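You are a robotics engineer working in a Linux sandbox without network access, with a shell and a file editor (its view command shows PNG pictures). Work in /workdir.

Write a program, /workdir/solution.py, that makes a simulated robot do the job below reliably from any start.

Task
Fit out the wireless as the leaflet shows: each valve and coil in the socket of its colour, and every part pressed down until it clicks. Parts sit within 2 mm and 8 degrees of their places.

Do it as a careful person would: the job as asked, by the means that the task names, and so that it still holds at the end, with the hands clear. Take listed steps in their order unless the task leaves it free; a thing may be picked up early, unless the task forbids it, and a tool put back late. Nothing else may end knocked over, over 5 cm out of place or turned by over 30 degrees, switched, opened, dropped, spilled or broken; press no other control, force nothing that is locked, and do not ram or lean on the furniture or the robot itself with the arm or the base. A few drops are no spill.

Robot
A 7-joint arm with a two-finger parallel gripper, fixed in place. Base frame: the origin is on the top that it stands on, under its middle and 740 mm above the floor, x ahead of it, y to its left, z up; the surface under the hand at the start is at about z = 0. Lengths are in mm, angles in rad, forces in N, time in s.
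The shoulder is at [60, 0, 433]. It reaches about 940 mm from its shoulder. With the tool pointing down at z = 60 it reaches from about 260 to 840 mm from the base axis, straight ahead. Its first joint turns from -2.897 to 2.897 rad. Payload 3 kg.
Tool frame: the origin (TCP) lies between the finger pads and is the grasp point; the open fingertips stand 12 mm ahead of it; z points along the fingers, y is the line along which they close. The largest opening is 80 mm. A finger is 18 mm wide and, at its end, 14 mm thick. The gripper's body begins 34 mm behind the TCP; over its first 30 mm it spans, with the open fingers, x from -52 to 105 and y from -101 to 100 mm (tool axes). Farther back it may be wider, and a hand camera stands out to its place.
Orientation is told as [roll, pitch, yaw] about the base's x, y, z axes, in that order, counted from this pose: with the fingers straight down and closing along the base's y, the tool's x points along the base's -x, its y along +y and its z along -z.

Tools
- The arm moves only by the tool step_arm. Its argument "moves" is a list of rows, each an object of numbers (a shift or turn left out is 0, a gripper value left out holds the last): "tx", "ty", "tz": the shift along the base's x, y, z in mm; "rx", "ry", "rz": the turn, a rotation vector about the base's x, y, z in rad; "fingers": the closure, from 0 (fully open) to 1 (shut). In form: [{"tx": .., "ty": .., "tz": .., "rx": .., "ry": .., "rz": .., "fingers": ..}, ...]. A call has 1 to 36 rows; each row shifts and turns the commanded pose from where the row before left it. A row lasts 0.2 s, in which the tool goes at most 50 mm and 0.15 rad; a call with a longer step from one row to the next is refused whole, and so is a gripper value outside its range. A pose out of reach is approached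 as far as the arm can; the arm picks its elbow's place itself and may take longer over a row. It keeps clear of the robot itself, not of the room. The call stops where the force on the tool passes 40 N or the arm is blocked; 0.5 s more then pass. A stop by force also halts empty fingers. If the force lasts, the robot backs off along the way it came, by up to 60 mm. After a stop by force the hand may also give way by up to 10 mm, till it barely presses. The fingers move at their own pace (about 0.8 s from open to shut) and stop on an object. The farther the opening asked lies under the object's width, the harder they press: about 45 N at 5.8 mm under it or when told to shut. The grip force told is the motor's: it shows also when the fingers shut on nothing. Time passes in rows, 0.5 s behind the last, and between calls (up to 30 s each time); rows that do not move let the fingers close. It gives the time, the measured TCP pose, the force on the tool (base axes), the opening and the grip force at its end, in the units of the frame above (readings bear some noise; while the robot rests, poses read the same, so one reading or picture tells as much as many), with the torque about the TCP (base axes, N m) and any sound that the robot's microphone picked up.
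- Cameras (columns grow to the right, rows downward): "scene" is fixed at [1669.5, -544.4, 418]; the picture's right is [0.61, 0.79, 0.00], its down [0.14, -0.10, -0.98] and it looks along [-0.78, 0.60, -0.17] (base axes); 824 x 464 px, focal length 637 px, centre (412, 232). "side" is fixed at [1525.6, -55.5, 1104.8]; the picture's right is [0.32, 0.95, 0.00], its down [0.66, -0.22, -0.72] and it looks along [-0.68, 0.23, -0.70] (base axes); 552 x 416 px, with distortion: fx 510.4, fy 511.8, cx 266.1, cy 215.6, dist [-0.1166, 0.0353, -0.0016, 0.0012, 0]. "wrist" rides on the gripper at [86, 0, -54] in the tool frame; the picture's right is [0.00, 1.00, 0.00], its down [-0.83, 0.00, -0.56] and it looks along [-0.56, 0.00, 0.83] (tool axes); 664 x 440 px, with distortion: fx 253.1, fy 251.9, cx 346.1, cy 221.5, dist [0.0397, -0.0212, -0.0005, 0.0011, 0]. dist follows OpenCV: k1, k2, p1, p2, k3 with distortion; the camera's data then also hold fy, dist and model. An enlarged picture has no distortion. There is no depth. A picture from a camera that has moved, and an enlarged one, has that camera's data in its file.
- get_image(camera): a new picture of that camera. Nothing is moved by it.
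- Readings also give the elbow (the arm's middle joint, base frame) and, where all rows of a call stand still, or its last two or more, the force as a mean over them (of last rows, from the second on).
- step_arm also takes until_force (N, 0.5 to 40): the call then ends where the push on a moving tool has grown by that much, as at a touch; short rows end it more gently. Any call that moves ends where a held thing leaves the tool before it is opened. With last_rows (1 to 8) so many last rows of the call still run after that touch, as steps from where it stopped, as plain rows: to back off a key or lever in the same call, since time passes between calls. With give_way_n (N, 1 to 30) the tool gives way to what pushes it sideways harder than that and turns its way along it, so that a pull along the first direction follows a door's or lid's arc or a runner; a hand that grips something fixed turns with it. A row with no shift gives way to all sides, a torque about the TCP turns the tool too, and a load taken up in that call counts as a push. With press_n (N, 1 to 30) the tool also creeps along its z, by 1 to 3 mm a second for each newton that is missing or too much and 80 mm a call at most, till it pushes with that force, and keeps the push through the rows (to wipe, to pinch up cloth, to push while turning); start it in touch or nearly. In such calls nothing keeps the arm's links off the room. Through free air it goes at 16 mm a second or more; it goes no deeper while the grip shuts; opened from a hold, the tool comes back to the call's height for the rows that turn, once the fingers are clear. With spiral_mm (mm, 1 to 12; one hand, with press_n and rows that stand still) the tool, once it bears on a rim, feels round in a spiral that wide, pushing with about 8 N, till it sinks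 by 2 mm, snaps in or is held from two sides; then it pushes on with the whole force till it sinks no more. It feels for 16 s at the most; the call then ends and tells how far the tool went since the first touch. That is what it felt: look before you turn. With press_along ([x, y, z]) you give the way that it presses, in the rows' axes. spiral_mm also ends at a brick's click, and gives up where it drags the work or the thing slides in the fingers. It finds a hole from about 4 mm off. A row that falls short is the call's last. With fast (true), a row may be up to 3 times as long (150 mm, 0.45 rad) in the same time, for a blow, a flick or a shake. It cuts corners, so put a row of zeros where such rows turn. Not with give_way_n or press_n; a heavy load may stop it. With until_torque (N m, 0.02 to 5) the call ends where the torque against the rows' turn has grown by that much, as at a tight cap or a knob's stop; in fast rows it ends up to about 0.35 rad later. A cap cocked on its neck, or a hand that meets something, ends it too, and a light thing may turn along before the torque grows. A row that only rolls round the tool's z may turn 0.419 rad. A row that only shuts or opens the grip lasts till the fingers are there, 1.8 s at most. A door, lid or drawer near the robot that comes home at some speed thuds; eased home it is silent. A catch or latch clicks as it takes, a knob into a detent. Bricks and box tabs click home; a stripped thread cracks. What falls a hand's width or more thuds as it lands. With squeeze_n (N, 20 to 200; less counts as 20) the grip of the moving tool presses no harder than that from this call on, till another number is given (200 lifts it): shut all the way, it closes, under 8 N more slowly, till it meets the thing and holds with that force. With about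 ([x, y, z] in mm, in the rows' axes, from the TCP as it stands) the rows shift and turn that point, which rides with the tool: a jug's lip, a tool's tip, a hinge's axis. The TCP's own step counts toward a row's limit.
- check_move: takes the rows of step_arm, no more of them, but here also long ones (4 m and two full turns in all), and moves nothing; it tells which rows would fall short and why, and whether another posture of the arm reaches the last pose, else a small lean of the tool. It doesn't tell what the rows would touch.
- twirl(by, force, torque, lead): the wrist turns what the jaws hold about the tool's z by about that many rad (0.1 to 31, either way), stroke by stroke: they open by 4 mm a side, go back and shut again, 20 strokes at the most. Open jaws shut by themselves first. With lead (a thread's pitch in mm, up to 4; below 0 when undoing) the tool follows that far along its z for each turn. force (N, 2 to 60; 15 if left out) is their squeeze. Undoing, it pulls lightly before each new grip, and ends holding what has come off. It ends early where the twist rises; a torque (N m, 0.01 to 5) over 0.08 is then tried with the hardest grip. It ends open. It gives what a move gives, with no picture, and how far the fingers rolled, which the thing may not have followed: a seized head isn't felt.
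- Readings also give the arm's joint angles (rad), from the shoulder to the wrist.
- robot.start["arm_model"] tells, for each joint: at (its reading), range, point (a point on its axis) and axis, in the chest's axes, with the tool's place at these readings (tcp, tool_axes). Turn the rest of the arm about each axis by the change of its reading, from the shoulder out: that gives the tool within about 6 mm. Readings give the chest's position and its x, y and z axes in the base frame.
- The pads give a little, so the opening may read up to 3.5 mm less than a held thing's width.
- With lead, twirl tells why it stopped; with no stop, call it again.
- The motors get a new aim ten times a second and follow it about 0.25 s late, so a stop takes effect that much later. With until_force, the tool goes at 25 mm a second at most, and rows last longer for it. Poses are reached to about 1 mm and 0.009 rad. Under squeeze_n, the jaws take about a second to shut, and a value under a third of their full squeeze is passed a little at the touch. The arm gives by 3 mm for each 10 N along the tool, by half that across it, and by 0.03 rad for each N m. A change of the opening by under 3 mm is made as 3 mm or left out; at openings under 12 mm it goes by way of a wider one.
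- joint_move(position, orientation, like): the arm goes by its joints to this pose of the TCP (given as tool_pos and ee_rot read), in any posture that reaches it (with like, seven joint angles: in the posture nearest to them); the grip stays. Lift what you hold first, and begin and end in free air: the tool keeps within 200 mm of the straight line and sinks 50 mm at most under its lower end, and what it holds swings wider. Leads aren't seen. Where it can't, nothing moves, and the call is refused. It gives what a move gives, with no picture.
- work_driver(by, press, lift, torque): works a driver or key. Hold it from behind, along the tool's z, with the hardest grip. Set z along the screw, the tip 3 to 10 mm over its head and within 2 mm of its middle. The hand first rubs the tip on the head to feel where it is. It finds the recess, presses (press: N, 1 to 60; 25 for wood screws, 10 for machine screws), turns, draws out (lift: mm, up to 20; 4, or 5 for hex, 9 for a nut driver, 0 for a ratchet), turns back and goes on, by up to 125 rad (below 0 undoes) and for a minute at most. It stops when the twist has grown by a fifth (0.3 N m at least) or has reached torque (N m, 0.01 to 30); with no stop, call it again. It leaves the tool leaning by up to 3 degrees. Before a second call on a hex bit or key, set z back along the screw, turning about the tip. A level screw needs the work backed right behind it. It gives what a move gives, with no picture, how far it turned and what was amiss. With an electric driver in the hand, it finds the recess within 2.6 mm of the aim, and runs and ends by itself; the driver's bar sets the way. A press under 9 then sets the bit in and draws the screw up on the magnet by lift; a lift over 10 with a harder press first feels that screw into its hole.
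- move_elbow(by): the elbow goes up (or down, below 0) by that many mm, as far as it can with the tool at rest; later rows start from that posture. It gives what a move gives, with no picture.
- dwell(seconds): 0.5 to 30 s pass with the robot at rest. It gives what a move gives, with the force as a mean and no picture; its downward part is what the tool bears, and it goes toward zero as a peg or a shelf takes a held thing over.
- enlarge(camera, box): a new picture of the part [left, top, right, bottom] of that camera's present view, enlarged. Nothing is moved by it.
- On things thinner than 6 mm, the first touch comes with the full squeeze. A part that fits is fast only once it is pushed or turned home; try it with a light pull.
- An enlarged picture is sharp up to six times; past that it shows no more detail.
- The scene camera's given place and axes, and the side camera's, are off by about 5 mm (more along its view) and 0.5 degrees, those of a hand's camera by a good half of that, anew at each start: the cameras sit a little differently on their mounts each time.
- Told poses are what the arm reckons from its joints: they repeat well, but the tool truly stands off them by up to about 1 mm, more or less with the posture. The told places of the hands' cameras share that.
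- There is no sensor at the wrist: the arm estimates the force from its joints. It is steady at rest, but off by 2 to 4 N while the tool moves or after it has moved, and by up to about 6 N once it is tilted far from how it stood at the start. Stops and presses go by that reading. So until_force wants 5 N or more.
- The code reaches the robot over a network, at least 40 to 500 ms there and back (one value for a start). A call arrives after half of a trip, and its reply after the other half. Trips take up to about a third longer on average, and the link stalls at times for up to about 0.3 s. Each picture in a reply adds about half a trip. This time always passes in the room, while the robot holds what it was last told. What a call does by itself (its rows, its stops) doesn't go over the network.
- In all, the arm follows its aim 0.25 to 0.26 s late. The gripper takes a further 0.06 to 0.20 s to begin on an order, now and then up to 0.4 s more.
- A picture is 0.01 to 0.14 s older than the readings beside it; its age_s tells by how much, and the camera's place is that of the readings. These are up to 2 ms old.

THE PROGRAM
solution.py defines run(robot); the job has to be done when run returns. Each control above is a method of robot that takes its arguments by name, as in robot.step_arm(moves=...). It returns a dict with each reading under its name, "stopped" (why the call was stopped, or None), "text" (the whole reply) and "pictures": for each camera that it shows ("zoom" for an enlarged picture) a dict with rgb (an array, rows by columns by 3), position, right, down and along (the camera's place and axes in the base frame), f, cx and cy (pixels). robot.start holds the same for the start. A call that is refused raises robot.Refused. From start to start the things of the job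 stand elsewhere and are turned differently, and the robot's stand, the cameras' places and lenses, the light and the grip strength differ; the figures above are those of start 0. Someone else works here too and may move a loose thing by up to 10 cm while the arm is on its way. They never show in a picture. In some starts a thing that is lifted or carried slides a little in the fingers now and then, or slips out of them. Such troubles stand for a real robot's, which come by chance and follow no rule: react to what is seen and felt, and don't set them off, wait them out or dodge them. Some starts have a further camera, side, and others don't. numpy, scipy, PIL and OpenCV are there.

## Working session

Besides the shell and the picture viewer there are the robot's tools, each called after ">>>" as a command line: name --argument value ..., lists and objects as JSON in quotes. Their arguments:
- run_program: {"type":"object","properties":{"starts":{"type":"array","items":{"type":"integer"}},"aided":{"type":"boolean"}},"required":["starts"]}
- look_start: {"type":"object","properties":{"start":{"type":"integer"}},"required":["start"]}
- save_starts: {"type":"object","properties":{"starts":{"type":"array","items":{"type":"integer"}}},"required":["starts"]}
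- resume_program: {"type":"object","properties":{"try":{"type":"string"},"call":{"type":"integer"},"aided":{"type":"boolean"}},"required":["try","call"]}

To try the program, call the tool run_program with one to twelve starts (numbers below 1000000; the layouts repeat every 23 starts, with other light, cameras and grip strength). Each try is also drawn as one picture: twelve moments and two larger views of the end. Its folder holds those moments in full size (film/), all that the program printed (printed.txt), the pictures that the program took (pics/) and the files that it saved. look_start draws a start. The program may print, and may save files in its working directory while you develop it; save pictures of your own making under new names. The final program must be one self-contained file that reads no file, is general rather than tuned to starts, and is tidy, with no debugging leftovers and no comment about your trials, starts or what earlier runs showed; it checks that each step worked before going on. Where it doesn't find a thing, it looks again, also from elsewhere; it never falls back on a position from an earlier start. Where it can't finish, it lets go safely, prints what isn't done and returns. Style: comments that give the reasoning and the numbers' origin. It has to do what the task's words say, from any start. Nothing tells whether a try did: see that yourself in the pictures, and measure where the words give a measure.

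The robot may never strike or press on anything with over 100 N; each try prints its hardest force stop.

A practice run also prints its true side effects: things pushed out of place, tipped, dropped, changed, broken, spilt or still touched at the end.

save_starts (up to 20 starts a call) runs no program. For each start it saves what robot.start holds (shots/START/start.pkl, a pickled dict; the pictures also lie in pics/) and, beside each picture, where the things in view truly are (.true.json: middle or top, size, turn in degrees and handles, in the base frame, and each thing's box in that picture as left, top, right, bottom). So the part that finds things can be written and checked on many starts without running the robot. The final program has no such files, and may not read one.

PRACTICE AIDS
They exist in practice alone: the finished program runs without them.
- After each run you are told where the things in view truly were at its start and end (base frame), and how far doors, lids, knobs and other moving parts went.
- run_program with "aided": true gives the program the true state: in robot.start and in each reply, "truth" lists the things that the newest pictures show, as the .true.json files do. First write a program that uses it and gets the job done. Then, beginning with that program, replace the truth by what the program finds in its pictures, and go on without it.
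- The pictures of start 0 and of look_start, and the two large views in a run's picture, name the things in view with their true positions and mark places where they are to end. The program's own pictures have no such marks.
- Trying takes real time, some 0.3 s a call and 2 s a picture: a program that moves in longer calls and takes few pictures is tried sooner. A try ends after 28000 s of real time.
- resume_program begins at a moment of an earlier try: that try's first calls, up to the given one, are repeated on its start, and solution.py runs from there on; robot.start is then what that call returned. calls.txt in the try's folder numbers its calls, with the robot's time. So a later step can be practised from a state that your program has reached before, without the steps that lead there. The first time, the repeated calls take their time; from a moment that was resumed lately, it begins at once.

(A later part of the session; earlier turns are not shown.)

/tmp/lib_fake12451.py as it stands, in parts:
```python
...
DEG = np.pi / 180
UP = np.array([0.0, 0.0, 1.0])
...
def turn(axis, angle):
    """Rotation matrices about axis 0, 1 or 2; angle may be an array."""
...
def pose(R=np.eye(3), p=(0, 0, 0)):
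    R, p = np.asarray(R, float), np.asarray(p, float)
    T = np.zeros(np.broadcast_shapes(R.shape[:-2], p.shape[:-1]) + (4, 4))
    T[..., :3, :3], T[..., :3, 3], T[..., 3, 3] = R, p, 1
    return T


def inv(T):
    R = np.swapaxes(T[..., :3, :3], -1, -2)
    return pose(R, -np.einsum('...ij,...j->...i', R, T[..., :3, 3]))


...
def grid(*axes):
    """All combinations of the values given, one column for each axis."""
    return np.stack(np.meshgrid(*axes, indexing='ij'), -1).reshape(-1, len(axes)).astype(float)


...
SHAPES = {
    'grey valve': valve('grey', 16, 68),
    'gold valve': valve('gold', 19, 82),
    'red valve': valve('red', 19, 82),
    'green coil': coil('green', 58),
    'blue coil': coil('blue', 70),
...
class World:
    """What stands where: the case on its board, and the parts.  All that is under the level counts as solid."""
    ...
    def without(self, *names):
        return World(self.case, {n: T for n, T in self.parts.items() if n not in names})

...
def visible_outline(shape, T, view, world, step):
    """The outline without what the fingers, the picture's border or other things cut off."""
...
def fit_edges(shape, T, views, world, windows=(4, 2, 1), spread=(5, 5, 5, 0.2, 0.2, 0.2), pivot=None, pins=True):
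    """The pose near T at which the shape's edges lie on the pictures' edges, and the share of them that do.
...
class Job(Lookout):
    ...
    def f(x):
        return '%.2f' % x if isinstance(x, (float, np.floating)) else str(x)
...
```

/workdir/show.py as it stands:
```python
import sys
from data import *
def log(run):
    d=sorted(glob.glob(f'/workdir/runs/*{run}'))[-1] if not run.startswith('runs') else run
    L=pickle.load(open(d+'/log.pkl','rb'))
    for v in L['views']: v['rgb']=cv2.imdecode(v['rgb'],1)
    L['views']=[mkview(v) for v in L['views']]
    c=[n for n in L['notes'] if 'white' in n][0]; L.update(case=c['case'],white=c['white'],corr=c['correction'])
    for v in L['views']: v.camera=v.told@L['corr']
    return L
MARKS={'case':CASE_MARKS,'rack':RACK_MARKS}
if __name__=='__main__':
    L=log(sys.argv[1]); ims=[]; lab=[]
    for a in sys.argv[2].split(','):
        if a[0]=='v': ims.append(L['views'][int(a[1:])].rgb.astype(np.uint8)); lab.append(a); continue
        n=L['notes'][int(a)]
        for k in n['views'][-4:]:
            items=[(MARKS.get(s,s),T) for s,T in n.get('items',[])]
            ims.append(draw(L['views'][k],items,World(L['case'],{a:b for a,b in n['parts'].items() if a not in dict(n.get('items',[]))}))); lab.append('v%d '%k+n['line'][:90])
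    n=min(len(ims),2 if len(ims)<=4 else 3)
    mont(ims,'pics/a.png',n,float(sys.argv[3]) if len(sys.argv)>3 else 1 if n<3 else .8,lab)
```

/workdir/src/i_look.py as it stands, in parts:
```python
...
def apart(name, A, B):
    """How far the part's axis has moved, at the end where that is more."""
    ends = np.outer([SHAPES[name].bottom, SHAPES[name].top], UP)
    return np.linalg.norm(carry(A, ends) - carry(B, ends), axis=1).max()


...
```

```bash
cd /workdir; cp -r src src_029; grep -B10 -A4 "stopped.*40" runs/029_start9208/notes.txt | cut -c1-170; echo; grep -v -E "beside|press|arrive" runs/029_start6918/notes.txt | cut -c1-150 | grep -B22 -A6 "SETBACK.*does not go"; echo;  grep -v -E "beside|press|arrive|spin" runs/029_start9201/notes.txt | cut -c1-190 | grep -B6 -A4 -E "SETBACK.*(unfit|knob)"
```

```text
155 t616   touched [ 1.03  0.83 -0.63] [-2.2  1.3  5.4] 
156 t616 in red valve [0, 0] 0 [ 0.14 -0.23] [-0.64 -1.31] True 
157 t621 == next gold valve [] 
158 t630   arrive 1.63 0.48 
159 t637 inspect gold valve 1.51 34.33 0.61 0.27 ['v76', 'v77']
160 t637   spin gold valve 0 30.56 all 0 87.22 
161 t637   beside red valve 1.86 17.61 0.53 1.68 ['v76', 'v77']
162 t637 grip gold valve 8.91 h42 a40 t90 38.00 
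163 t654   outside [  0.   0. -16.] [ 0.5 -0.3  1.4] 
164 t655 before gold valve 44.00 0.48 1.91 [ 0.87  0.28 -0.5 ] 2.07 ['v78']
165 t659   stopped stopped in row 1: the force on the tool passed its limit at 40 N (the readings are from after the stop); the commanded pose is now the measured one ste
166 t659   at grip [-0.96 -1.4   1.12] [0. 0. 0.] [0.6 0.1 1.2] 
167 t660   gripped 36.90 38.00 [0.8 0.  1.4] 37.50 
168 t664   spin gold valve -1 16.22 all -1 23.11 
169 t664 held gold valve 0.54 True 1.14 h44 a41 t92 ['v79', 'v80']

211 t630 == next blue coil [] 
212 t643 inspect blue coil 2.33 44.88 0.64 0.21 ['v92', 'v93']
213 t643   spin blue coil -23 11.22 all -23 24.56 
215 t643 grip blue coil 11.16 h74 a35 t150 38.00 
216 t655   outside [-17.88  -0.43 -35.78] [0.2 2.  0.3] 
217 t658 before blue coil 44.00 0.65 1.97 [-0.49  0.36  0.46] 0.76 ['v94']
218 t661   at grip [ 0.53 -0.49  0.45] [ 0. -0. -0.] [ 0.6 -2.1  1.9] 
219 t662   gripped 36.50 38.00 [-1.  -0.2  0.8] 38.30 
220 t666   spin blue coil -1 2.08 all 0 10.13 
221 t666 held blue coil 0.69 True 1.65 h73 a35 t150 ['v95', 'v96']
222 t666   seat costs 0.89 
224 t674   outside [ 0.  0. -8.] [2.  0.5 0.3] 
225 t676   spin blue coil -2 9.21 all -1 18.84 
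226 t676 held blue coil 0.37 True 6.33 h72 a33 t154 ['v97', 'v98']
227 t676 sight 0.50 [ 0.15  0.02 -0.04] ['v99']
228 t680   entering [-0.14 -0.44 14.97] [ 0.04  0.14 -0.03] 
229 t682   touched [-0.14 -0.44 14.77] [1.3 1.4 1.3] 
230 t682   spin blue coil -1 7.40 all 0 25.41 
231 t682 held blue coil 0.37 True 1.53 h71 a32 t155 ['v100', 'v101']
232 t686   touched [ 0.27 -0.44 15.75] [0.1 1.2 1.4] 
233 t687   spin blue coil 3 3.00 all 0 26.33 
234 t687 held blue coil 0.72 True 9.00 h76 a33 t149 ['v102', 'v103']
235 t687 !! SETBACK <run_path>.Setback: the blue coil does not go in 
236 t689   spin blue coil 1 5.35 all 0 30.02 
237 t689 held blue coil 0.71 True 0.40 h75 a33 t147 ['v104', 'v105']
238 t689 park blue coil [ -80. -105.   24.] [0. 0. 1.] 
239 t699   outside [  0.   0. -16.] [-0.9  1.6 -0.7] 
240 t700   spin blue coil -11 1.43 all 0 30.07 
241 t700 held blue coil 0.69 True 0.85 h76 a33 t146 ['v106', 'v107']

102 t542   touched [ 0.49 -0.55  4.85] [ 1.3 -0.3 -1.3] 
103 t542 in grey valve [0, 0] 0 [0. 0.] [-0.15  0.72] False 
111 t550 check grey valve 0.58 2.74 6.29 [-0.96 -0.39 -0.43] ['v56']
112 t550 == next can [] 
113 t565 inspect can 2.01 66.66 0.57 10.78 ['v57', 'v58']
117 t579 inspect knob 0.00 0.00 0.17 80.62 ['v59', 'v60']
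118 t579 !! SETBACK <run_path>.Setback: the knob is not where it was 
119 t604 search knob 1.37 40.28 0.56 ['v65', 'v66']
120 t620 inspect knob 1.33 33.67 0.64 0.67 ['v67', 'v68']
121 t620 == next can ['knob'] 
122 t629 inspect knob 0.73 31.30 0.65 0.65 ['v69', 'v70']
--
137 t683 held can 0.42 False 1.02 h84 a36 t90 ['v76', 'v77']
138 t691 == next can ['knob'] 
139 t703 inspect knob 1.05 38.41 0.71 0.67 ['v78', 'v79']
140 t703 grip knob 8.46 h22 a-0 t-110 27.26 
141 t710   escape None [-0.38  0.27  0.18  2.6  -0.32  0.98 -1.54] [-0.87  0.32  0.24  2.9  -2.32  0.1  -1.07] 
142 t711   swing None [-0.4   0.27  0.16  2.45 -0.31  1.11 -1.61] [-0.87  0.32  0.24  2.9  -2.32  0.1  -1.07] 
143 t718 !! SETBACK <run_path>.Setback: the arm came to an unfit posture 
144 t720 == next can ['knob'] 
145 t731 inspect knob 2.08 38.23 0.72 1.14 ['v80', 'v81']
149 t731 grip knob 14.75 h22 a-0 t-110 27.26 
150 t738   escape None [ 1.42  0.7  -0.56  2.61  0.05  1.01  0.54] [ 0.57  0.29 -0.36  2.94  2.16  0.12  1.59] 
```

```bash
cd /workdir && for r in 027_start4601 029_start9201 027_start4611; do echo $r; grep -E "knob|push|SETBACK|next" runs/$r/notes.txt | grep -v -E "spin|press" | cut -c1-130 | awk '{print} /SETBACK.*knob/{exit}' | tail -14; done; cat > t51.py <<'E'
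import os; os.environ['OMP_NUM_THREADS']=os.environ['OPENBLAS_NUM_THREADS']='1'
from show import *
cnt=0
for d in sorted(glob.glob('runs/02[789]_*'))[int(sys.argv[1])::2]:
    L=log(d)
    for n in L['notes']:
        w=n['line'].split()
        if w[2]=='held' and w[3]!='NOT':
            name,old=n['items'][0]; shape=SHAPES[name]; whole=L['views'][n['views'][0]]; W=World(L['case'],n['parts']).without(name)
            def fit(start, windows):
                T, share = fit_edges(shape, start, [whole], W, windows, (2, 2, 3, 0.1, 0.1, 0.1), pins=False)
                return T, share, (share - 0.15) * (~visible_outline(shape, T, whole, W, 1.5)[2]).sum() * 1.5
            T,share,length=fit(old,(2,1))
            if not 0.33<share<0.5: continue
            cnt+=1; ih=inv(whole.tool)@old
            slid=max((fit(whole.tool@pose(turn(1,a))@ih@pose(p=s*UP),(6,4,2,1)) for a,s in grid(np.arange(-30,31,15)*DEG,(-10,0,10))),key=lambda f:f[2])
            if slid[2]>1.15*length+5: print(d[5:],n['line'][:60],'| %.2f -> %.2f moved %.1f'%(share,slid[1],apart(name,T,slid[0])),flush=True)
print(cnt)
E
timeout 560 python t51.py 0 > o1.txt 2>&1 & timeout 560 python t51.py 1 > o2.txt 2>&1; wait; cat o1.txt o2.txt
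```

```text
027_start4601
31 t184 push can [-169.87  -61.96   36.06] [ -0. 146.   0.] 
33 t215 pushed 129.20 [ 1.  -1.   0.4] 
34 t217 == next grey valve ['gold valve', 'green coil'] 
39 t230 push gold valve [ 57.22 -35.09  31.85] [-86.    -0.78   0.  ] 
41 t272 pushed 85.61 [1.  0.4 0.7] 
42 t274 == next grey valve ['gold valve'] 
69 t407 == next grey valve ['gold valve'] 
73 t423 push gold valve [-20.61 -38.68  32.  ] [-65.97   1.87   0.  ] 
75 t457 pushed 66.33 [-1.7 -0.6  1.3] 
76 t459 == next grey valve [] 
105 t513 == next can [] 
114 t544   beside knob -2.47 27.21 0.02 0.47 ['v51', 'v52']
115 t562 inspect knob 0.10 13.17 0.14 49.09 ['v55', 'v56']
116 t562 !! SETBACK <run_path>.Setback: the knob is not where it was 
029_start9201
33 t214 push can [-168.68  -62.2    40.6 ] [ -0. 146.   0.] 
35 t242 pushed 129.80 [-1.7 -0.4 -0.6] 
36 t244 == next grey valve ['gold valve', 'green coil'] 
42 t257 push gold valve [ 57.55 -34.86  32.12] [-86.    -0.89   0.  ] 
44 t299 pushed 86.21 [ 0.5  0.3 -0.5] 
45 t302 == next grey valve ['gold valve'] 
71 t435 == next grey valve ['gold valve'] 
75 t446 push gold valve [-22.05 -38.66  31.73] [-65.98   1.79   0.  ] 
77 t475 pushed 66.13 [ 0.9 -0.7 -1.5] 
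78 t477 == next grey valve [] 
112 t550 == next can [] 
116 t565   beside knob -2.84 26.36 0.03 0.49 ['v57', 'v58']
117 t579 inspect knob 0.00 0.00 0.17 80.62 ['v59', 'v60']
118 t579 !! SETBACK <run_path>.Setback: the knob is not where it was 
027_start4611
152 t493 == next aerial [] 
177 t540 == next green coil [] 
194 t593 == next green coil [] 
204 t628 !! SETBACK <run_path>.Dropped: the green coil left the fingers 
211 t672 == next green coil [] 
226 t720 !! SETBACK <run_path>.Dropped: the green coil left the fingers 
231 t763 == next green coil [] 
256 t820 == next blue coil [] 
277 t878 == next blue coil [] 
301 t924 == next knob [] 
302 t934 inspect knob 2.05 38.18 0.70 1.02 ['v136', 'v137']
303 t934 grip knob 0.80 h22 a10 t-0 27.26 
307 t949 before knob 47.26 0.01 -3.00 [-0.32  0.09 -0.36] 0.49 ['v138']
308 t949 !! SETBACK <run_path>.Setback: the knob is not where it was 
027_start4608 82 t460 held can 0.40 False 8.53 h73 a55 t110 ['v46', 'v47'] | 0.40 -> 0.48 moved 5.9
027_start4608 281 t1068 held aerial 0.39 False 2.77 h37 a-86 t-179 ['v120' | 0.39 -> 0.44 moved 11.1
028_start6905 146 t468 held red valve 0.41 True 2.80 h48 a37 t-83 ['v63',  | 0.41 -> 0.48 moved 1.9
028_start6912 164 t614 held aerial 0.44 True 3.39 h43 a53 t-1 ['v73', 'v74 | 0.44 -> 0.40 moved 10.6
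029_start9206 39 t229 held grey valve 0.40 True 2.43 h8 a-100 t-110 ['v28' | 0.39 -> 0.49 moved 0.9
96
027_start4606 87 t338 held can 0.38 False 3.27 h48 a68 t80 ['v44', 'v45'] | 0.33 -> 0.39 moved 0.4
027_start4611 84 t359 held can 0.44 False 1.42 h81 a45 t90 ['v48', 'v49'] | 0.44 -> 0.63 moved 1.3
027_start4622 178 t678 held can 0.42 False 0.70 h65 a9 t-60 ['v85', 'v86'] | 0.42 -> 0.52 moved 1.7
028_start6913 41 t251 held knob 0.47 False 1.46 h23 a-26 t-100 ['v30', 'v3 | 0.48 -> 0.74 moved 8.9
029_start6918 226 t676 held blue coil 0.37 True 6.33 h72 a33 t154 ['v97',  | 0.35 -> 0.68 moved 7.7
029_start6918 231 t682 held blue coil 0.37 True 1.53 h71 a32 t155 ['v100', | 0.37 -> 0.71 moved 9.0
029_start6921 95 t356 held can 0.51 False 1.37 h73 a52 t90 ['v53', 'v54'] | 0.45 -> 0.52 moved 0.4
029_start9204 138 t590 held gold valve 0.46 True 1.89 h13 a55 t81 ['v71',  | 0.47 -> 0.44 moved 14.7
029_start9208 48 t294 held red valve 0.44 True 0.67 h56 a41 t97 ['v34', 'v | 0.44 -> 0.52 moved 1.5
104
```

```bash
cd /workdir; ls; wc -l src/*; cat build.py
```

```text
bad1.pkl
bad2.pkl
build.py
cal0.npy
carries.pkl
collect.py
colours.pkl
data.py
dev.py
e1.py
e10.py
e11.py
e12.py
e13.py
e14.py
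e15.py
e16.py
e2.py
e3.py
e9.py
ed.py
explib.py
expo.py
fake.py
fk
fk0
gt.pkl
list.py
meas1.py
meas2.py
meas3.py
mont.py
nt.sh
o1.txt
o2.txt
pics
runs
shots
show.py
solution.py
solution_023.py
src
src_015
src_020
src_022
src_023
src_029
start0
t1.py
t10.py
t11.py
t12.py
t13.py
t14.py
t15.py
t16.py
t17.py
t18.py
t19.py
t2.py
t20.py
t21.py
t22.py
t23.py
t24.py
t25.py
t26.py
t27.py
t28.py
t29.py
t3.py
t30.py
t31.py
t32.py
t33.py
t34.py
t35.py
t36.py
t37.py
t38.py
t39.py
t4.py
t40.py
t41.py
t42.py
t43.py
t44.py
t45.pkl
t45.py
t46.py
t47.py
t48.py
t49.py
t5.py
t50.py
t51.py
t6.py
t7.py
t8.py
t9.py
trk.py
tune.py
v1.py
w27.pkl
x1.py
xdrop.py
xknob.py
    92 src/a_head.py
   109 src/b_arm.py
   331 src/c_shapes.py
   383 src/d_motion.py
   203 src/e_camera.py
   161 src/f_fit.py
   220 src/g_find.py
   421 src/h_plan.py
   316 src/i_look.py
   442 src/j_job.py
  2678 total
import glob,sys,re
src=''.join(open(f).read() for f in sorted(glob.glob('/workdir/src/[a-z]_*.py')))
if 'final' in sys.argv:
    src=''.join(l for l in src.splitlines(True) if not l.rstrip().endswith('#DEV'))
    src=re.sub(r'\n{4,}','\n\n\n',src)
    assert 'dev_' not in src
else:
    src+=open('/workdir/dev.py').read()
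    for a in sys.argv[1:]: src+='\n'+open(a).read()
compile(src,'solution.py','exec')
open('/workdir/solution.py','w').write(src); print(len(src.splitlines()),'lines')
```

```bash
cd /workdir; cat src/a_head.py src/b_arm.py; cat src/j_job.py | head -230
```

```text
"""Fit out the wireless as its leaflet shows.

The program finds the case and the loose parts with the wrist camera, fits a
model of each part to the pictures, and plans every pick and set-down against
a model of the hand, the arm and the table.  Lengths are in mm, angles in rad.
Poses are 4x4 matrices, in the base frame unless their name says otherwise.
Choices are ranked by costs without a unit: about 1 is a slight drawback, about
6 is as bad as having to take a part twice, and infinity means impossible.
"""
import contextlib
import functools
import itertools

import cv2
import numpy as np
from scipy import ndimage
from scipy.optimize import least_squares
from scipy.spatial.transform import Rotation, Slerp

DEG = np.pi / 180
UP = np.array([0.0, 0.0, 1.0])


# --------------------------------------------------------------------------
# Rigid motions
# --------------------------------------------------------------------------

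def turn(axis, angle):
    """Rotation matrices about axis 0, 1 or 2; angle may be an array."""
    angle = np.asarray(angle, float)
    i, j = (axis + 1) % 3, (axis + 2) % 3
    R = np.zeros(angle.shape + (3, 3))
    R[..., axis, axis] = 1
    R[..., i, i] = R[..., j, j] = np.cos(angle)
    R[..., j, i] = np.sin(angle)
    R[..., i, j] = -np.sin(angle)
    return R


def pose(R=np.eye(3), p=(0, 0, 0)):
    R, p = np.asarray(R, float), np.asarray(p, float)
    T = np.zeros(np.broadcast_shapes(R.shape[:-2], p.shape[:-1]) + (4, 4))
    T[..., :3, :3], T[..., :3, 3], T[..., 3, 3] = R, p, 1
    return T


def inv(T):
    R = np.swapaxes(T[..., :3, :3], -1, -2)
    return pose(R, -np.einsum('...ij,...j->...i', R, T[..., :3, 3]))


def carry(T, points):
    """The points (n, 3) or the point (3,) moved by each of the poses T."""
    points = np.asarray(points, float)
    if points.ndim == 1:
        return T[..., :3, :3] @ points + T[..., :3, 3]
    return points @ np.swapaxes(T[..., :3, :3], -1, -2) + T[..., None, :3, 3]


def shifted(T, by):
    return pose(T[..., :3, :3], T[..., :3, 3] + by)


def small_motion(x):
    """The pose for a shift x[:3] and a rotation vector x[3:6]."""
    return pose(Rotation.from_rotvec(x[..., 3:6]).as_matrix(), x[..., :3])


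def difference(A, B):
    """Shift and rotation vector that take pose A to pose B."""
    return B[:3, 3] - A[:3, 3], Rotation.from_matrix(B[:3, :3] @ A[:3, :3].T).as_rotvec()


def unit(v):
    return v / np.maximum(np.linalg.norm(v, axis=-1, keepdims=True), 1e-9)


def frame_along(z):
    """Rotations whose z axis is z and whose y axis is level."""
    z = unit(np.asarray(z, float))
    return turn(2, np.arctan2(z[..., 1], z[..., 0])) @ turn(1, np.arccos(np.clip(z[..., 2], -1, 1)))


def grid(*axes):
    """All combinations of the values given, one column for each axis."""
    return np.stack(np.meshgrid(*axes, indexing='ij'), -1).reshape(-1, len(axes)).astype(float)


def spaced(low, high, step):
    """From low to high inclusive, at most step apart."""
    return np.linspace(low, high, int(np.ceil(abs(high - low) / step)) + 1)


# --------------------------------------------------------------------------
# The arm: links (at zero readings) and ranges as robot.start["arm_model"] gives them
# --------------------------------------------------------------------------

SHOULDER = np.array([60.0, 0.0, 433.0])
UPPER_ARM = np.array([82.5, 0.0, 316.0])
FOREARM = np.array([-82.5, 0.0, 384.0])
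WRIST_TO_TCP = np.array([-88.0, 0.0, 207.0])
JOINT_LOW = np.array([-2.862, -1.727, -2.862, 0.105, -2.862, -0.575, -3.647])
JOINT_HIGH = np.array([2.862, 1.727, 2.862, 3.036, 2.862, 3.124, 2.076])
FINGERS_DOWN = np.diag([-1.0, 1.0, -1.0])


def links(q):
    """Poses of the upper arm, the elbow, the forearm, the wrist and the tool."""
    q = np.moveaxis(np.asarray(q, float), -1, 0)
    R3 = turn(2, q[0]) @ turn(1, q[1]) @ turn(2, q[2])
    R4 = R3 @ turn(1, q[3])
    R5 = R4 @ turn(2, q[4])
    R6 = R5 @ turn(1, q[5])
    elbow = SHOULDER + R3 @ UPPER_ARM
    wrist = elbow + R4 @ FOREARM
    return (pose(R3, SHOULDER), pose(R4, elbow), pose(R5, wrist), pose(R6, wrist),
            pose(R6 @ turn(2, q[6]), wrist + R6 @ WRIST_TO_TCP))


def postures(T, step=0.06):
    """Joint angles that reach the tool poses T (n, 4, 4), and the index of each one's pose.

    The last joint is stepped through its range; the other six then follow in
    closed form, since the first three axes meet and so do the fifth and sixth.
    """
    which, q7 = grid(np.arange(len(T)), np.arange(JOINT_LOW[6] + 0.1, JOINT_HIGH[6] - 0.1, step)).T
    which = which.astype(int)
    R6 = T[which, :3, :3] @ turn(2, -q7)
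    v = np.einsum('nji,nj->ni', R6, SHOULDER - T[which, :3, 3]) + WRIST_TO_TCP
    a, b = np.linalg.norm(UPPER_ARM), np.linalg.norm(FOREARM)
    bend = np.arctan2(UPPER_ARM[0], UPPER_ARM[2]) - np.arctan2(FOREARM[0], FOREARM[2])
    found = []
    with np.errstate(invalid='ignore', divide='ignore'):
        q4 = bend + np.arccos(((v ** 2).sum(1) - a * a - b * b) / (2 * a * b))
        m = -FOREARM - turn(1, -q4) @ UPPER_ARM
        for wrist_side in (1, -1):
            q6 = -np.arctan2(v[:, 0], v[:, 2]) + wrist_side * np.arccos(m[:, 2] / np.hypot(v[:, 0], v[:, 2]))
            w = np.einsum('nij,nj->ni', turn(1, q6), v)
            q5 = np.arctan2(0, m[:, 0]) - np.arctan2(w[:, 1], w[:, 0])
            R3 = R6 @ turn(1, -q6) @ turn(2, -q5) @ turn(1, -q4)
            for s in (1, -1):
                q = np.stack([np.arctan2(s * R3[:, 1, 2], s * R3[:, 0, 2]), s * np.arccos(R3[:, 2, 2]),
                              np.arctan2(s * R3[:, 2, 1], -s * R3[:, 2, 0]), q4, q5, q6, q7], 1)
                q = (q - JOINT_LOW) % (2 * np.pi) + JOINT_LOW
                # With the third joint well past a right angle, it is only another posture with the shoulder flipped.
                good = (q < JOINT_HIGH).all(1) & (np.abs(q[:, 2]) < 1.9)
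                found.append((q[good], which[good]))
    return np.concatenate([f[0] for f in found]), np.concatenate([f[1] for f in found])


def jacobian(q):
    """Tool speed (m and rad) for each joint's speed, for postures (n, 7)."""
    upper, elbow, fore, wrist, tool = links(q)
    axes = np.stack([np.broadcast_to(UP, (len(q), 3)), turn(2, q[:, 0])[:, :, 1], upper[:, :3, 2], elbow[:, :3, 1],
                     fore[:, :3, 2], wrist[:, :3, 1], tool[:, :3, 2]], 1)
    points = np.stack([T[:, :3, 3] for T in (upper, upper, upper, elbow, fore, wrist, tool)], 1)
    return np.swapaxes(np.concatenate([np.cross(axes, points[:, -1:] - points) / 1000, axes], 2), 1, 2)


def follow(q, T, rounds=12):
    """The postures that the arm comes to from q (n, 7) by short straight moves to T; NaN where it can't."""
    lost = np.isnan(q).any(1)
    q = np.nan_to_num(q)
    low, high = np.minimum(JOINT_LOW, q - 0.01), np.maximum(JOINT_HIGH, q + 0.01)
    for _ in range(rounds):
        now = links(q)[-1]
        error = np.concatenate([(T[..., :3, 3] - now[:, :3, 3]) / 1000, Rotation.from_matrix(
            T[..., :3, :3] @ np.swapaxes(now[:, :3, :3], 1, 2)).as_rotvec()], 1)
        J = jacobian(q)
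        step = np.swapaxes(J, 1, 2) @ np.linalg.solve(J @ np.swapaxes(J, 1, 2) + 1e-4 * np.eye(6), error[..., None])
        q += step[..., 0] / np.maximum(1, np.abs(step).max(1) / 0.2)
    q[lost | (np.abs(error).max(1) > 1e-3) | ((q < low) | (q > high)).any(1)] = np.nan
    return q


def trace(q, path):
    """The postures on the way from q through the tool poses of the path; None if the arm can't follow smoothly."""
    found = [q[None]]
    for T in path:
        found.append(follow(found[-1], T, 5))
        if not np.abs(found[-1] - found[-2]).max() < 0.35:
            return None
    return np.concatenate(found[1:])


def awkwardness(q):
    """A cost for postures near a joint's end, or with the elbow swung out."""
    room = np.minimum(q - JOINT_LOW, JOINT_HIGH - q)
    cramped = (np.maximum(0, 0.45 - room) ** 2).sum(1) * 25
    upper = turn(2, q[:, 0]) @ turn(1, q[:, 1]) @ turn(2, q[:, 2])
    out = upper @ UPPER_ARM
    reach = unit(out + upper @ turn(1, q[:, 3]) @ FOREARM.T)
    out = unit(out - reach * (out * reach).sum(1, keepdims=True))
    swing = np.arccos(np.clip((out * unit(UP - reach * reach[:, 2:])).sum(1), -1, 1))
    return cramped + swing ** 2 + 0.1 * q[:, 2] ** 2 + np.where(room.min(1) < 0.1, np.inf, 0)


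def clumsiness(q):
    """A cost for postures near a singularity, where straight moves go wrong."""
    agility = np.linalg.svd(jacobian(q) * np.array([1, 1, 1, 0.3, 0.3, 0.3])[:, None], compute_uv=False)[:, -1]
    return np.where(agility < 0.025, np.inf, 40 * np.maximum(0, 0.08 - agility))


# --------------------------------------------------------------------------
# The job
# --------------------------------------------------------------------------

SQUEEZE = 40.0          # enough for the pads to pass on a push of 30 N, and no more, since the valves are glass
TOUCH = 8.0             # the force's reading wanders by up to 4 N while the arm moves
PRESS_STEP = 2.2        # adds about 7 N, since the arm gives by 3 mm for each 10 N
HARDEST_PUSH = 38.0     # under the 40 N at which the robot stops and backs off
# How far above its seat a part first meets what it goes onto: the valve's top, the spindle; else its pins' length.
ENTRY = {'can': SOCKET_TOP + SHAPES['grey valve'].top - PANEL_TOP, 'knob': SPINDLE_TOP - PANEL_TOP}
# A pin's tip is 1.15 mm less in radius than its hole, so pins find their holes from about 1.2 mm or 6 degrees off.
# These are the places to try in turn: along the camera's line of sight, where one camera is least sure, across it,
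# and turned by so many degrees.
PECKS = ((0, 0, 0), (1.3, 0, 0), (-1.3, 0, 0), (0, 1.2, 0), (0, -1.2, 0), (0, 0, 6), (0, 0, -6), (2.6, 0, 0),
         (-2.6, 0, 0), (1.3, 1.2, 0), (1.3, -1.2, 0), (-1.3, 1.2, 0), (-1.3, -1.2, 0), (0, 2.4, 0), (0, -2.4, 0))
FINGER_MARKS = np.array([(0, 20, 0), (0, -20, 0), (0, 0, -35)])


class Job(Lookout):

    def __init__(self, robot):
        super().__init__(Arm(robot))
        self.failed_grips = []        # tool poses at which a part could not be taken
        self.pushes = []              # where the fingers began, and the stroke
        self.failed_holds = []        # (part, tilt of the fingers) with which it could not be held or placed
        self.parkings = []            # the places chosen for setting a part down
        self.misses = [np.zeros(2)]   # by how much holes were off their sighted places, in the terms of PECKS

    # ---- taking and letting go

    def bad_hold(self, name, in_hand):
        """Note a way of holding that led nowhere, so that another is chosen next time."""
        self.failed_holds.append((name, np.arctan2(-in_hand[0, 2], -in_hand[2, 2]) / DEG))

    def take(self, name, grip, width):
        """Pick the part up with this grip."""
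        arm, shape = self.arm, SHAPES[name]
        T, others = self.world.parts[name], self.world.without(name)
        self.failed_grips.append(T @ grip)        # until it proves otherwise
        # Open as wide as the neighbours allow: that forgives more.
        openings = np.minimum(width + np.array([PLAY, 10, 14, 20]), FULL_OPENING)
        costs, q = hand_costs(others, np.tile(T @ grip, (len(openings), 1, 1)), openings, arm.q)
        k = (costs - 0.05 * openings).argmin()
        before = T @ grip @ pose(p=-APPROACH * UP)
        if not np.isfinite(costs[k]):
            raise Setback(f'no room to take the {name}')
        arm.fingers(openings[k])
        arm.come(self.world, before, T @ grip, q[k])
        # A last look, since the part may have been moved while the arm was on its way.
        view = self.picture_of(carry(T, shape.hull[::5]), 12)
        seen, share = max((fit_edges(shape, T, [view], others, windows, NEAR, pins=False)
                           for windows in ((2, 1.2), (4, 2, 1.2))), key=lambda fit: fit[1])
        vote = Search([view], self.world, self.white).judge(name, seen)[0]
        dev_note('before', name, openings[k], share, vote, seen[:3, 3] - T[:3, 3], apart(name, T, seen), views=[view], items=[(name, seen)])  #DEV
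        # Where its colours don't bear the part out, its edges have to be the plainer.
        if share < (0.15 if vote > 0.2 else 0.35) or apart(name, T, seen) > 4:
            raise Setback(f'the {name} is not where it was')
        tool = shifted(T @ grip, (seen @ grip - T @ grip)[:3, 3])

        def give_up(why):
            arm.held, self.world = None, others.with_part(name, seen)
            arm.fingers(openings[k])
            arm.line(before, step=15)
            return Setback(f'{why} the {name}')

        if not arm.steer(tool @ pose(p=-12 * UP), until_force=TOUCH):
            arm.steer(tool, until_force=TOUCH)
        dev_note('  at grip', *difference(tool, arm.tool), arm.force)  #DEV
        if np.linalg.norm(arm.tool[:3, 3] - tool[:3, 3]) > 3:
            raise give_up('the hand met something at')
        arm.fingers(0, squeeze_n=SQUEEZE)
        dev_note('  gripped', arm.opening, width, arm.force, arm.reply['grip_force'])  #DEV
        if abs(arm.opening + 1 - width) > 4:        # the pads give, so the opening reads up to 3.5 mm short
            self.bad_hold(name, inv(grip))
            raise give_up('the fingers missed')
        arm.held, arm.grip_width, self.world = name, arm.opening, others
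        self.loosen_spin(name)
        # The pads have centred the part between them.
        arm.in_hand = inv(arm.tool) @ seen
        arm.in_hand = shifted(arm.in_hand, -carry(arm.in_hand, grip[2, 3] * UP) * [0, 1, 0])
        down = arm.aim
        if arm.line(shifted(down, 25 * UP), until_force=15) and arm.tool[2, 3] < down[2, 3] + 20:
            arm.line(down, until_force=TOUCH)
            raise give_up('something holds down')
        self.failed_grips.pop()
        arm.rise(self.world)

    def let_go(self):
        """Open the fingers as far as there is room, and draw them back off the part."""
        arm, name = self.arm, self.arm.held
        T, arm.held = arm.tool @ arm.in_hand, None
        openings = np.minimum(arm.grip_width + 1 + np.array([20, 14, 10, PLAY]), FULL_OPENING)
        gaps = np.array([self.world.gap(arm.tool, finger_points(opening)) for opening in openings])
        self.world = self.world.with_part(name, T)
        self.loosen_spin(name)
        arm.fingers(openings[np.argmax(gaps >= min(4, gaps[-1] - 0.5))])
        back = arm.aim @ pose(p=-np.array([10, 20, 30, APPROACH])[:, None] * UP)
        arm.line(back[np.argmax(np.r_[self.world.without(name).gap(back[1:], arm.moving_points()) < 1, True])], step=12)

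    # ---- putting a held part in its place

    def has_room(self, place):
        """Whether the hand, as it now holds the part, is clear of everything with the part at this place."""
        return self.world.gap(place @ inv(self.arm.in_hand), np.concatenate(
            [HAND_FINE, finger_points(self.arm.grip_width + PLAY - 1)])) > 0.5

    def still_held_well(self, place):
        """Measure the held part anew; tell whether the hand can still bring it to the place about as planned."""
        planned = carry(inv(self.arm.in_hand), HAND_COARSE)
        self.measure_held()
        change = np.linalg.norm(carry(inv(self.arm.in_hand), HAND_COARSE) - planned, axis=1).max()
        return change < 20 and self.has_room(place)

    def hover(self, place, q, height):
        """Bring the held part to this height over the place; tell whether the plan still holds."""
        tool = place @ inv(self.arm.in_hand)
        self.arm.come(self.world, shifted(tool, height * UP), tool, q)
        return self.still_held_well(place)

    def offset(self, place):
        """Where the held part's lower end is, seen from the place."""
        arm = self.arm
        return carry(arm.tool @ arm.in_hand, SHAPES[arm.held].bottom * UP) - carry(place, SHAPES[arm.held].bottom * UP)

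    def lower(self, place, entry):
        """Lower the held part till it touches, aiming most exactly at the entry height; return the height left."""
        arm = self.arm

        def go(height):
            return arm.steer(shifted(place @ inv(arm.in_hand), height * UP), until_force=TOUCH)

        heights = [entry + extra for extra in (7, 4, 2.5) if entry + extra < self.offset(place)[2] - 1]
        if not any(go(height) for height in heights):
            for height in entry + np.array([2, 1.5, 1.2, 1]):
                if np.linalg.norm(self.offset(place)[:2]) < 0.45 or go(height):
                    break
            dev_note('  entering', self.offset(place), difference(place, arm.tool @ arm.in_hand)[1] / DEG)  #DEV
            go(-3.0)
        dev_note('  touched', self.offset(place), arm.force)  #DEV
        return self.offset(place)[2]

    def feel_in(self, place, entry, enough):
        """Lower the part till no more than enough is left; while it lands on the rim, try a little to the side.

        Return the place where it went in, or None.
        """
        arm = self.arm
        along = unit((place[:3, 3] - (arm.tool @ self.camera.mount)[:3, 3]) * [1, 1, 0])
        axes = np.stack([along, np.cross(UP, along)])
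        for *step, spin in PECKS:
            # What is left of the camera's error is much the same for all parts.
            there = shifted(place, (step + np.mean(self.misses, 0)) @ axes) @ pose(turn(2, spin * DEG))
            if spin and not (len(SHAPES[arm.held].pins) and self.has_room(there)):
                continue
            left = self.lower(there, entry)
            if left < enough:
                dev_note('in', arm.held, step, spin, np.mean(self.misses, 0), axes @ self.offset(place), arm.clicked)  #DEV
                self.misses.append(axes @ self.offset(place))
                return there
            arm.line(shifted(arm.aim, (max(entry - left, 0) + 9) * UP))
            # A touch may swing the part in the fingers; and one that comes early isn't the rim's.
            if not self.still_held_well(place) or left > entry + 5:
                break
        return None

    def press(self, want):
        """Press straight down through the tool pose want until a click is heard, or as hard as is allowed.

        Under load the arm gives sideways as well, which would tilt the part by 2 degrees; so each step steers back.
        """
        arm = self.arm

        def lean_on(deeper):
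            shift, twist = difference(arm.tool, want)
            stopped = arm.line(pose(Rotation.from_rotvec(0.7 * twist).as_matrix() @ arm.aim[:3, :3],
                                    arm.aim[:3, 3] + 1.3 * shift * [1, 1, 0] - deeper * UP), pressing=True)
            dev_note('  press', arm.tool[:3, 3] - want[:3, 3], arm.force, arm.clicked, aim=arm.aim, tool=arm.tool, force=arm.force, torque=arm.reply['torque'])  #DEV
            return stopped

        hardest = 12.0
        for _ in range(14):
            spare = HARDEST_PUSH - np.linalg.norm(arm.force)
            if arm.clicked or spare < 2 or lean_on(min(PRESS_STEP, 0.29 * spare)):
                break
            hardest = max(hardest, arm.force[2])
        # The click may come 1.5 mm before the part sits flat, so the push goes on till it is harder than it has been.
        for _ in range(4 * arm.clicked):
            spare = HARDEST_PUSH - np.linalg.norm(arm.force)
            more = arm.force[2] < hardest + 3 and spare > 7
            aslant = np.linalg.norm(arm.tool[:2, 3] - want[:2, 3]) > 0.6 and spare > 3
            if not (more or aslant) or lean_on(1.5 * more):
                break
        # Take the load off, or the arm springs down as the fingers open.
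        arm.line(shifted(arm.tool, -0.8 * UP))

    def thumb(self, name):
        """Press on the top of a part that stands on its seat, with shut fingers."""
        arm = self.arm
        yaw, lean = grid(np.arange(0, 360, 30), (0, 20)).T * DEG
        top = carry(self.world.parts[name], SHAPES[name].top * UP)
        tools = pose(turn(2, yaw) @ turn(1, lean) @ FINGERS_DOWN, top) @ pose(p=(0, 0, -12))
        costs, q = hand_costs(self.world.without(name), tools, np.zeros(len(tools)), arm.q)
        k = (costs + 3 * lean).argmin()
        if np.isfinite(costs[k]):
            arm.rise(self.world)
            arm.fingers(0)
            arm.come(self.world, shifted(tools[k], 14 * UP), tools[k], q[k])
            arm.line(shifted(tools[k], -3 * UP), until_force=TOUCH)
            self.press(arm.tool)
            arm.line(shifted(arm.aim, 20 * UP))
            arm.fingers(FULL_OPENING)

    def seat(self, name, place, q):
        """Put the held part on its seat and press it home; False if it has to be planned anew."""
        arm, entry = self.arm, ENTRY.get(name, PIN_LENGTH)
        if not self.hover(place, q, entry + HOVER):
            return False
        if name == 'can':
            # The valve leaves 7 mm all round; it is the socket that has to be met exactly.
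            entry = SOCKET_TOP - PANEL_TOP
            if arm.steer(shifted(place @ inv(arm.in_hand), (entry + HOVER) * UP), until_force=TOUCH):
                raise Setback('the can does not go over the valve')
        arm.clicked = False
        there = self.feel_in(self.sight(CASE_MARKS, place), entry, entry - 3)
        if there is None:
            self.bad_hold(name, arm.in_hand)
            raise Setback(f'the {name} does not go in')
        # The holes have by now put the pins in their true place.
```

```bash
cd /workdir; sed -n 231,450p src/j_job.py
```

```text
        self.press(shifted(there, self.offset(there) * [1, 1, 0]) @ inv(arm.in_hand))
        dev_note('pressed', name, arm.clicked, self.offset(there), arm.force)  #DEV
        self.let_go()
        if not arm.clicked:
            self.thumb(name)
        if not arm.clicked:
            raise Setback(f'the {name} did not click')
        self.world = self.world.with_part(name, pose(there[:3, :3], self.world.seat(name)[:3, 3]))
        self.seated.add(name)
        self.check_seats([name], [self.picture_of(carry(self.world.parts[name], SHAPES[name].hull[::5]), 10)])
        return True

    def park(self, name, onward, shun=()):
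        """Set the held part down where it can be taken better; False if that has to be planned anew."""
        arm = self.arm
        found = best_parking(self.world, name, arm.in_hand, arm.grip_width + 1, onward, self.spin_known(name), shun)
        if found is None:
            self.bad_hold(name, arm.in_hand)
            raise Setback(f'no place to set the {name} down')
        place, q = found
        self.parkings.append(place[:3, 3])
        dev_note('park', name, carry(inv(self.world.board), place[:3, 3]), place[:3, 2])  #DEV
        if not self.hover(place, q, 25):
            return False
        if abs(place[2, 3] - RACK_TOP) < 3 and place[2, 2] > 0.99:
            place = self.sight(RACK_MARKS, place)
            x = place[:3, :3].T @ (arm.tool @ arm.in_hand)[:3, 0]
            if self.feel_in(place @ pose(turn(2, np.arctan2(x[1], x[0]))), PIN_LENGTH, 2.5) is None:
                raise Setback(f'the {name} does not go into the rack')
            arm.line(shifted(arm.tool, -0.3 * UP))
            self.let_go()
        else:
            arm.line(shifted(place @ inv(arm.in_hand), 12 * UP), until_force=TOUCH)
            self.set_down()
        return True

    def set_down(self):
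        """Lower the held part gently onto whatever is under it, and let go."""
        arm = self.arm
        self.spins.pop(arm.held, None)
        lowest = carry(arm.tool, arm.moving_points())[:, 2].min()
        arm.line(shifted(arm.aim, -(lowest + 5) * UP), step=2.5, until_force=6)
        arm.line(shifted(arm.tool, -0.3 * UP))
        self.let_go()

    # ---- choosing what to do

    def push(self, name, start, q, stroke):
        """Slide the part along with shut fingers, a stretch at a time."""
        arm = self.arm
        dev_note('push', name, carry(inv(self.world.board), start[:3, 3]), stroke @ self.world.board[:3, :3])  #DEV
        stroke = stroke * min(1, 130 / np.linalg.norm(stroke))
        self.pushes.append((start[:3, 3], stroke))
        arm.fingers(0)
        arm.come(self.world, start, shifted(start, stroke), q)
        begin = arm.tool[:3, 3]
        arm.line(shifted(start, stroke), until_force=12)
        gone = arm.tool[:3, 3] - begin
        dev_note('pushed', np.linalg.norm(gone), arm.force)  #DEV
        for moved, T in shove(self.world.without(*self.seated), name, gone - 6 * unit(gone)).items():
            self.world = self.world.with_part(moved, T)
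            self.spins.pop(moved, None)
        arm.line(shifted(arm.tool, -4 * unit(stroke)))
        arm.rise(self.world)

    def at_its_turn(self, name):
        """The world as it will be when the part's turn comes, if the others of its step go first."""
        step = next(k for k, names in enumerate(STEPS) if name in names)
        earlier = [n for names in STEPS[:step + 1] for n in names if n != name and n not in self.seated]
        return World(self.world.case, {**{n: self.world.seat(n) for n in earlier},
                                       **{n: T for n, T in self.world.parts.items() if n in self.seated or n == name}})

    def hemmed_in(self, name):
        """Whether the parts that go before it would leave no grip on this one, or only a clearly worse one."""
        then = best_grip(self.at_its_turn(name), name)[0]
        return then > 3.5 and then >= best_grip(World(self.world.case, {name: self.world.parts[name]}), name)[0] + 1

    def choose_grip(self, name, to_seat):
        """The best grip on a loose part as (cost, grip, width), and the onward costs of all grips.

        What has failed once costs more; a grip that has failed three times is ruled out.
        """
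        grips = grips_of(name)
        future = self.world if to_seat else self.at_its_turn(name)
        onward = onward_costs(future.without(name), name, seat_costs(future, name))
        for tilt in (tilt for part, tilt in self.failed_holds if part == name):
            onward = onward + 4 * np.exp(-((grips.tilt[:, None] - tilt) / 12) ** 2)
        marks, failures = carry(self.world.parts[name] @ grips.tools, FINGER_MARKS), 0.0
        for failed in self.failed_grips:
            unlike = np.linalg.norm(marks - carry(failed, FINGER_MARKS), axis=-1).max(-1)
            failures = failures + np.exp(-(unlike / 25) ** 2)
        costs = onward if self.spin_known(name) else any_spin(name, onward)
        return best_grip(self.world, name, costs + np.where(failures < 2, REGRIP * failures, np.inf)), onward

    def move(self, name, to_seat, shun=()):
        """One pick and place: onto the seat if that is wanted and the grip allows it, else to a better place.

        Tell whether there was a grip to be had.
        """
        arm = self.arm
        (cost, grip, width), onward = self.choose_grip(name, to_seat)
        dev_note('grip', name, cost, dev_grip(inv(grip)), width)  #DEV
        if not np.isfinite(cost):
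            return False
        self.take(name, grip, width)
        to_seat &= self.measure_held()
        for _ in range(5):
            places = self.world.seat(name) @ symmetric_turns(name)
            costs, q = placing_costs(self.world, arm.in_hand, arm.grip_width + 1, places, arm.q)
            costs += blindness(self.world, name, places @ inv(arm.in_hand))
            dev_note('  seat costs', costs.min())  #DEV
            if to_seat and np.isfinite(costs.min()):
                done = self.seat(name, places[costs.argmin()], q[costs.argmin()])
            else:
                done = self.park(name, onward, shun)
            arm.rise(self.world)
            if done:
                return True
        raise Setback(f'the {name} keeps sliding in the fingers')

    def advance(self, name, to_seat):
        """Do the next thing toward getting the part seated, or only out into the open."""
        self.arm.fingers(FULL_OPENING)
        self.inspect(name)
        if can_take(self.world, name) and self.move(name, to_seat):
            return
        other, push = way_to_free(self.world, name, self.loose, self.pushes)
        if other != name:
            self.inspect(other)
            other, push = way_to_free(self.world, name, self.loose, self.pushes)
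        if not push and self.move(other, False, [self.world.parts[name][:3, 3]]):
            return
        push = push or best_push(self.world, other, self.pushes) or nudge(self.world, other, self.pushes)
        if not push:
            raise Setback(f'no way to take the {other}')
        self.push(other, *push)

    def recover(self):
        """After a setback: set down what is held, and get the hand into free air."""
        arm = self.arm
        if not self.world:
            return
        earlier = len(self.parkings)        # a place that fails from here on is not tried again
        for _ in range(4):
            with contextlib.suppress(Setback, arm.robot.Refused, ValueError):
                arm.rise(self.world)
                if not arm.held:
                    arm.rise(self.room)
                    return arm.fingers(FULL_OPENING)
                self.measure_held()
                self.park(arm.held, np.zeros(grips_of(arm.held).cost.shape), self.parkings[earlier:])
        with contextlib.suppress(Setback, arm.robot.Refused):
            if arm.held:
                self.set_down()
            arm.rise(self.world)

    @property
    def waiting(self):
        return [name for step in STEPS for name in step if name not in self.seated]

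    def next_step(self):
        """Work on the part whose turn it is; False if that isn't to be found."""
        due = [name for name in next(step for step in STEPS if self.waiting[0] in step) if name in self.loose]
        if not due:
            return False
        # A part that the seated ones would hem in has to come out while there is still room.
        hemmed = [name for name in self.waiting if name in self.loose and name != due[0] and self.hemmed_in(name)]
        dev_note('== next', due[0], hemmed)  #DEV
        self.advance(*((hemmed[0], False) if hemmed else (due[0], True)))
        return True

    def last_look(self):
        """Look the finished wireless over from the front and the back, which also leaves the hand well clear."""
        middle = carry(self.world.case, 100 * UP)
        views = [self.overview(middle, np.arctan2(*side * self.world.case[1::-1, 1])) for side in (1, -1)]
        self.check_seats(self.seated - {'grey valve'}, views)        # that one is under the can

    def work(self):
        """Go on till all is seated; the limits are several times what eight parts need, and only rule out a loop."""
        in_vain = setbacks = 0
        for _ in range(90):
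            try:
                if not self.world:
                    self.survey(self.find_case())
                if not self.waiting:
                    return self.last_look()
                # A part that isn't seen may be hidden by another: go on as far as possible, and then look again.
                missing, left = len(self.missing), len(self.waiting)
                if missing and in_vain < 1 or not self.next_step():
                    self.survey()
                    in_vain = in_vain + 1 if len(self.missing) >= missing else 0
                if in_vain > 3:
                    return print('Not found:', ', '.join(self.missing))
                setbacks *= len(self.waiting) == left
            # A ValueError is what a fit makes of a picture that shows nothing of use.
            except (Setback, self.arm.robot.Refused, ValueError) as setback:
                print('Setback:', setback)
                dev_setback()  #DEV
                self.recover()
                in_vain, setbacks = 0, setbacks + 1
                if setbacks > 14:
                    return print('Too many setbacks with one part.')


def run(robot):
    job = Job(robot)
    try:
        job.work()
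    finally:
        if job.waiting:
            job.recover()
        print('Not fitted: ' + ', '.join(job.waiting) if job.waiting else 'All parts are seated and have clicked.')
```

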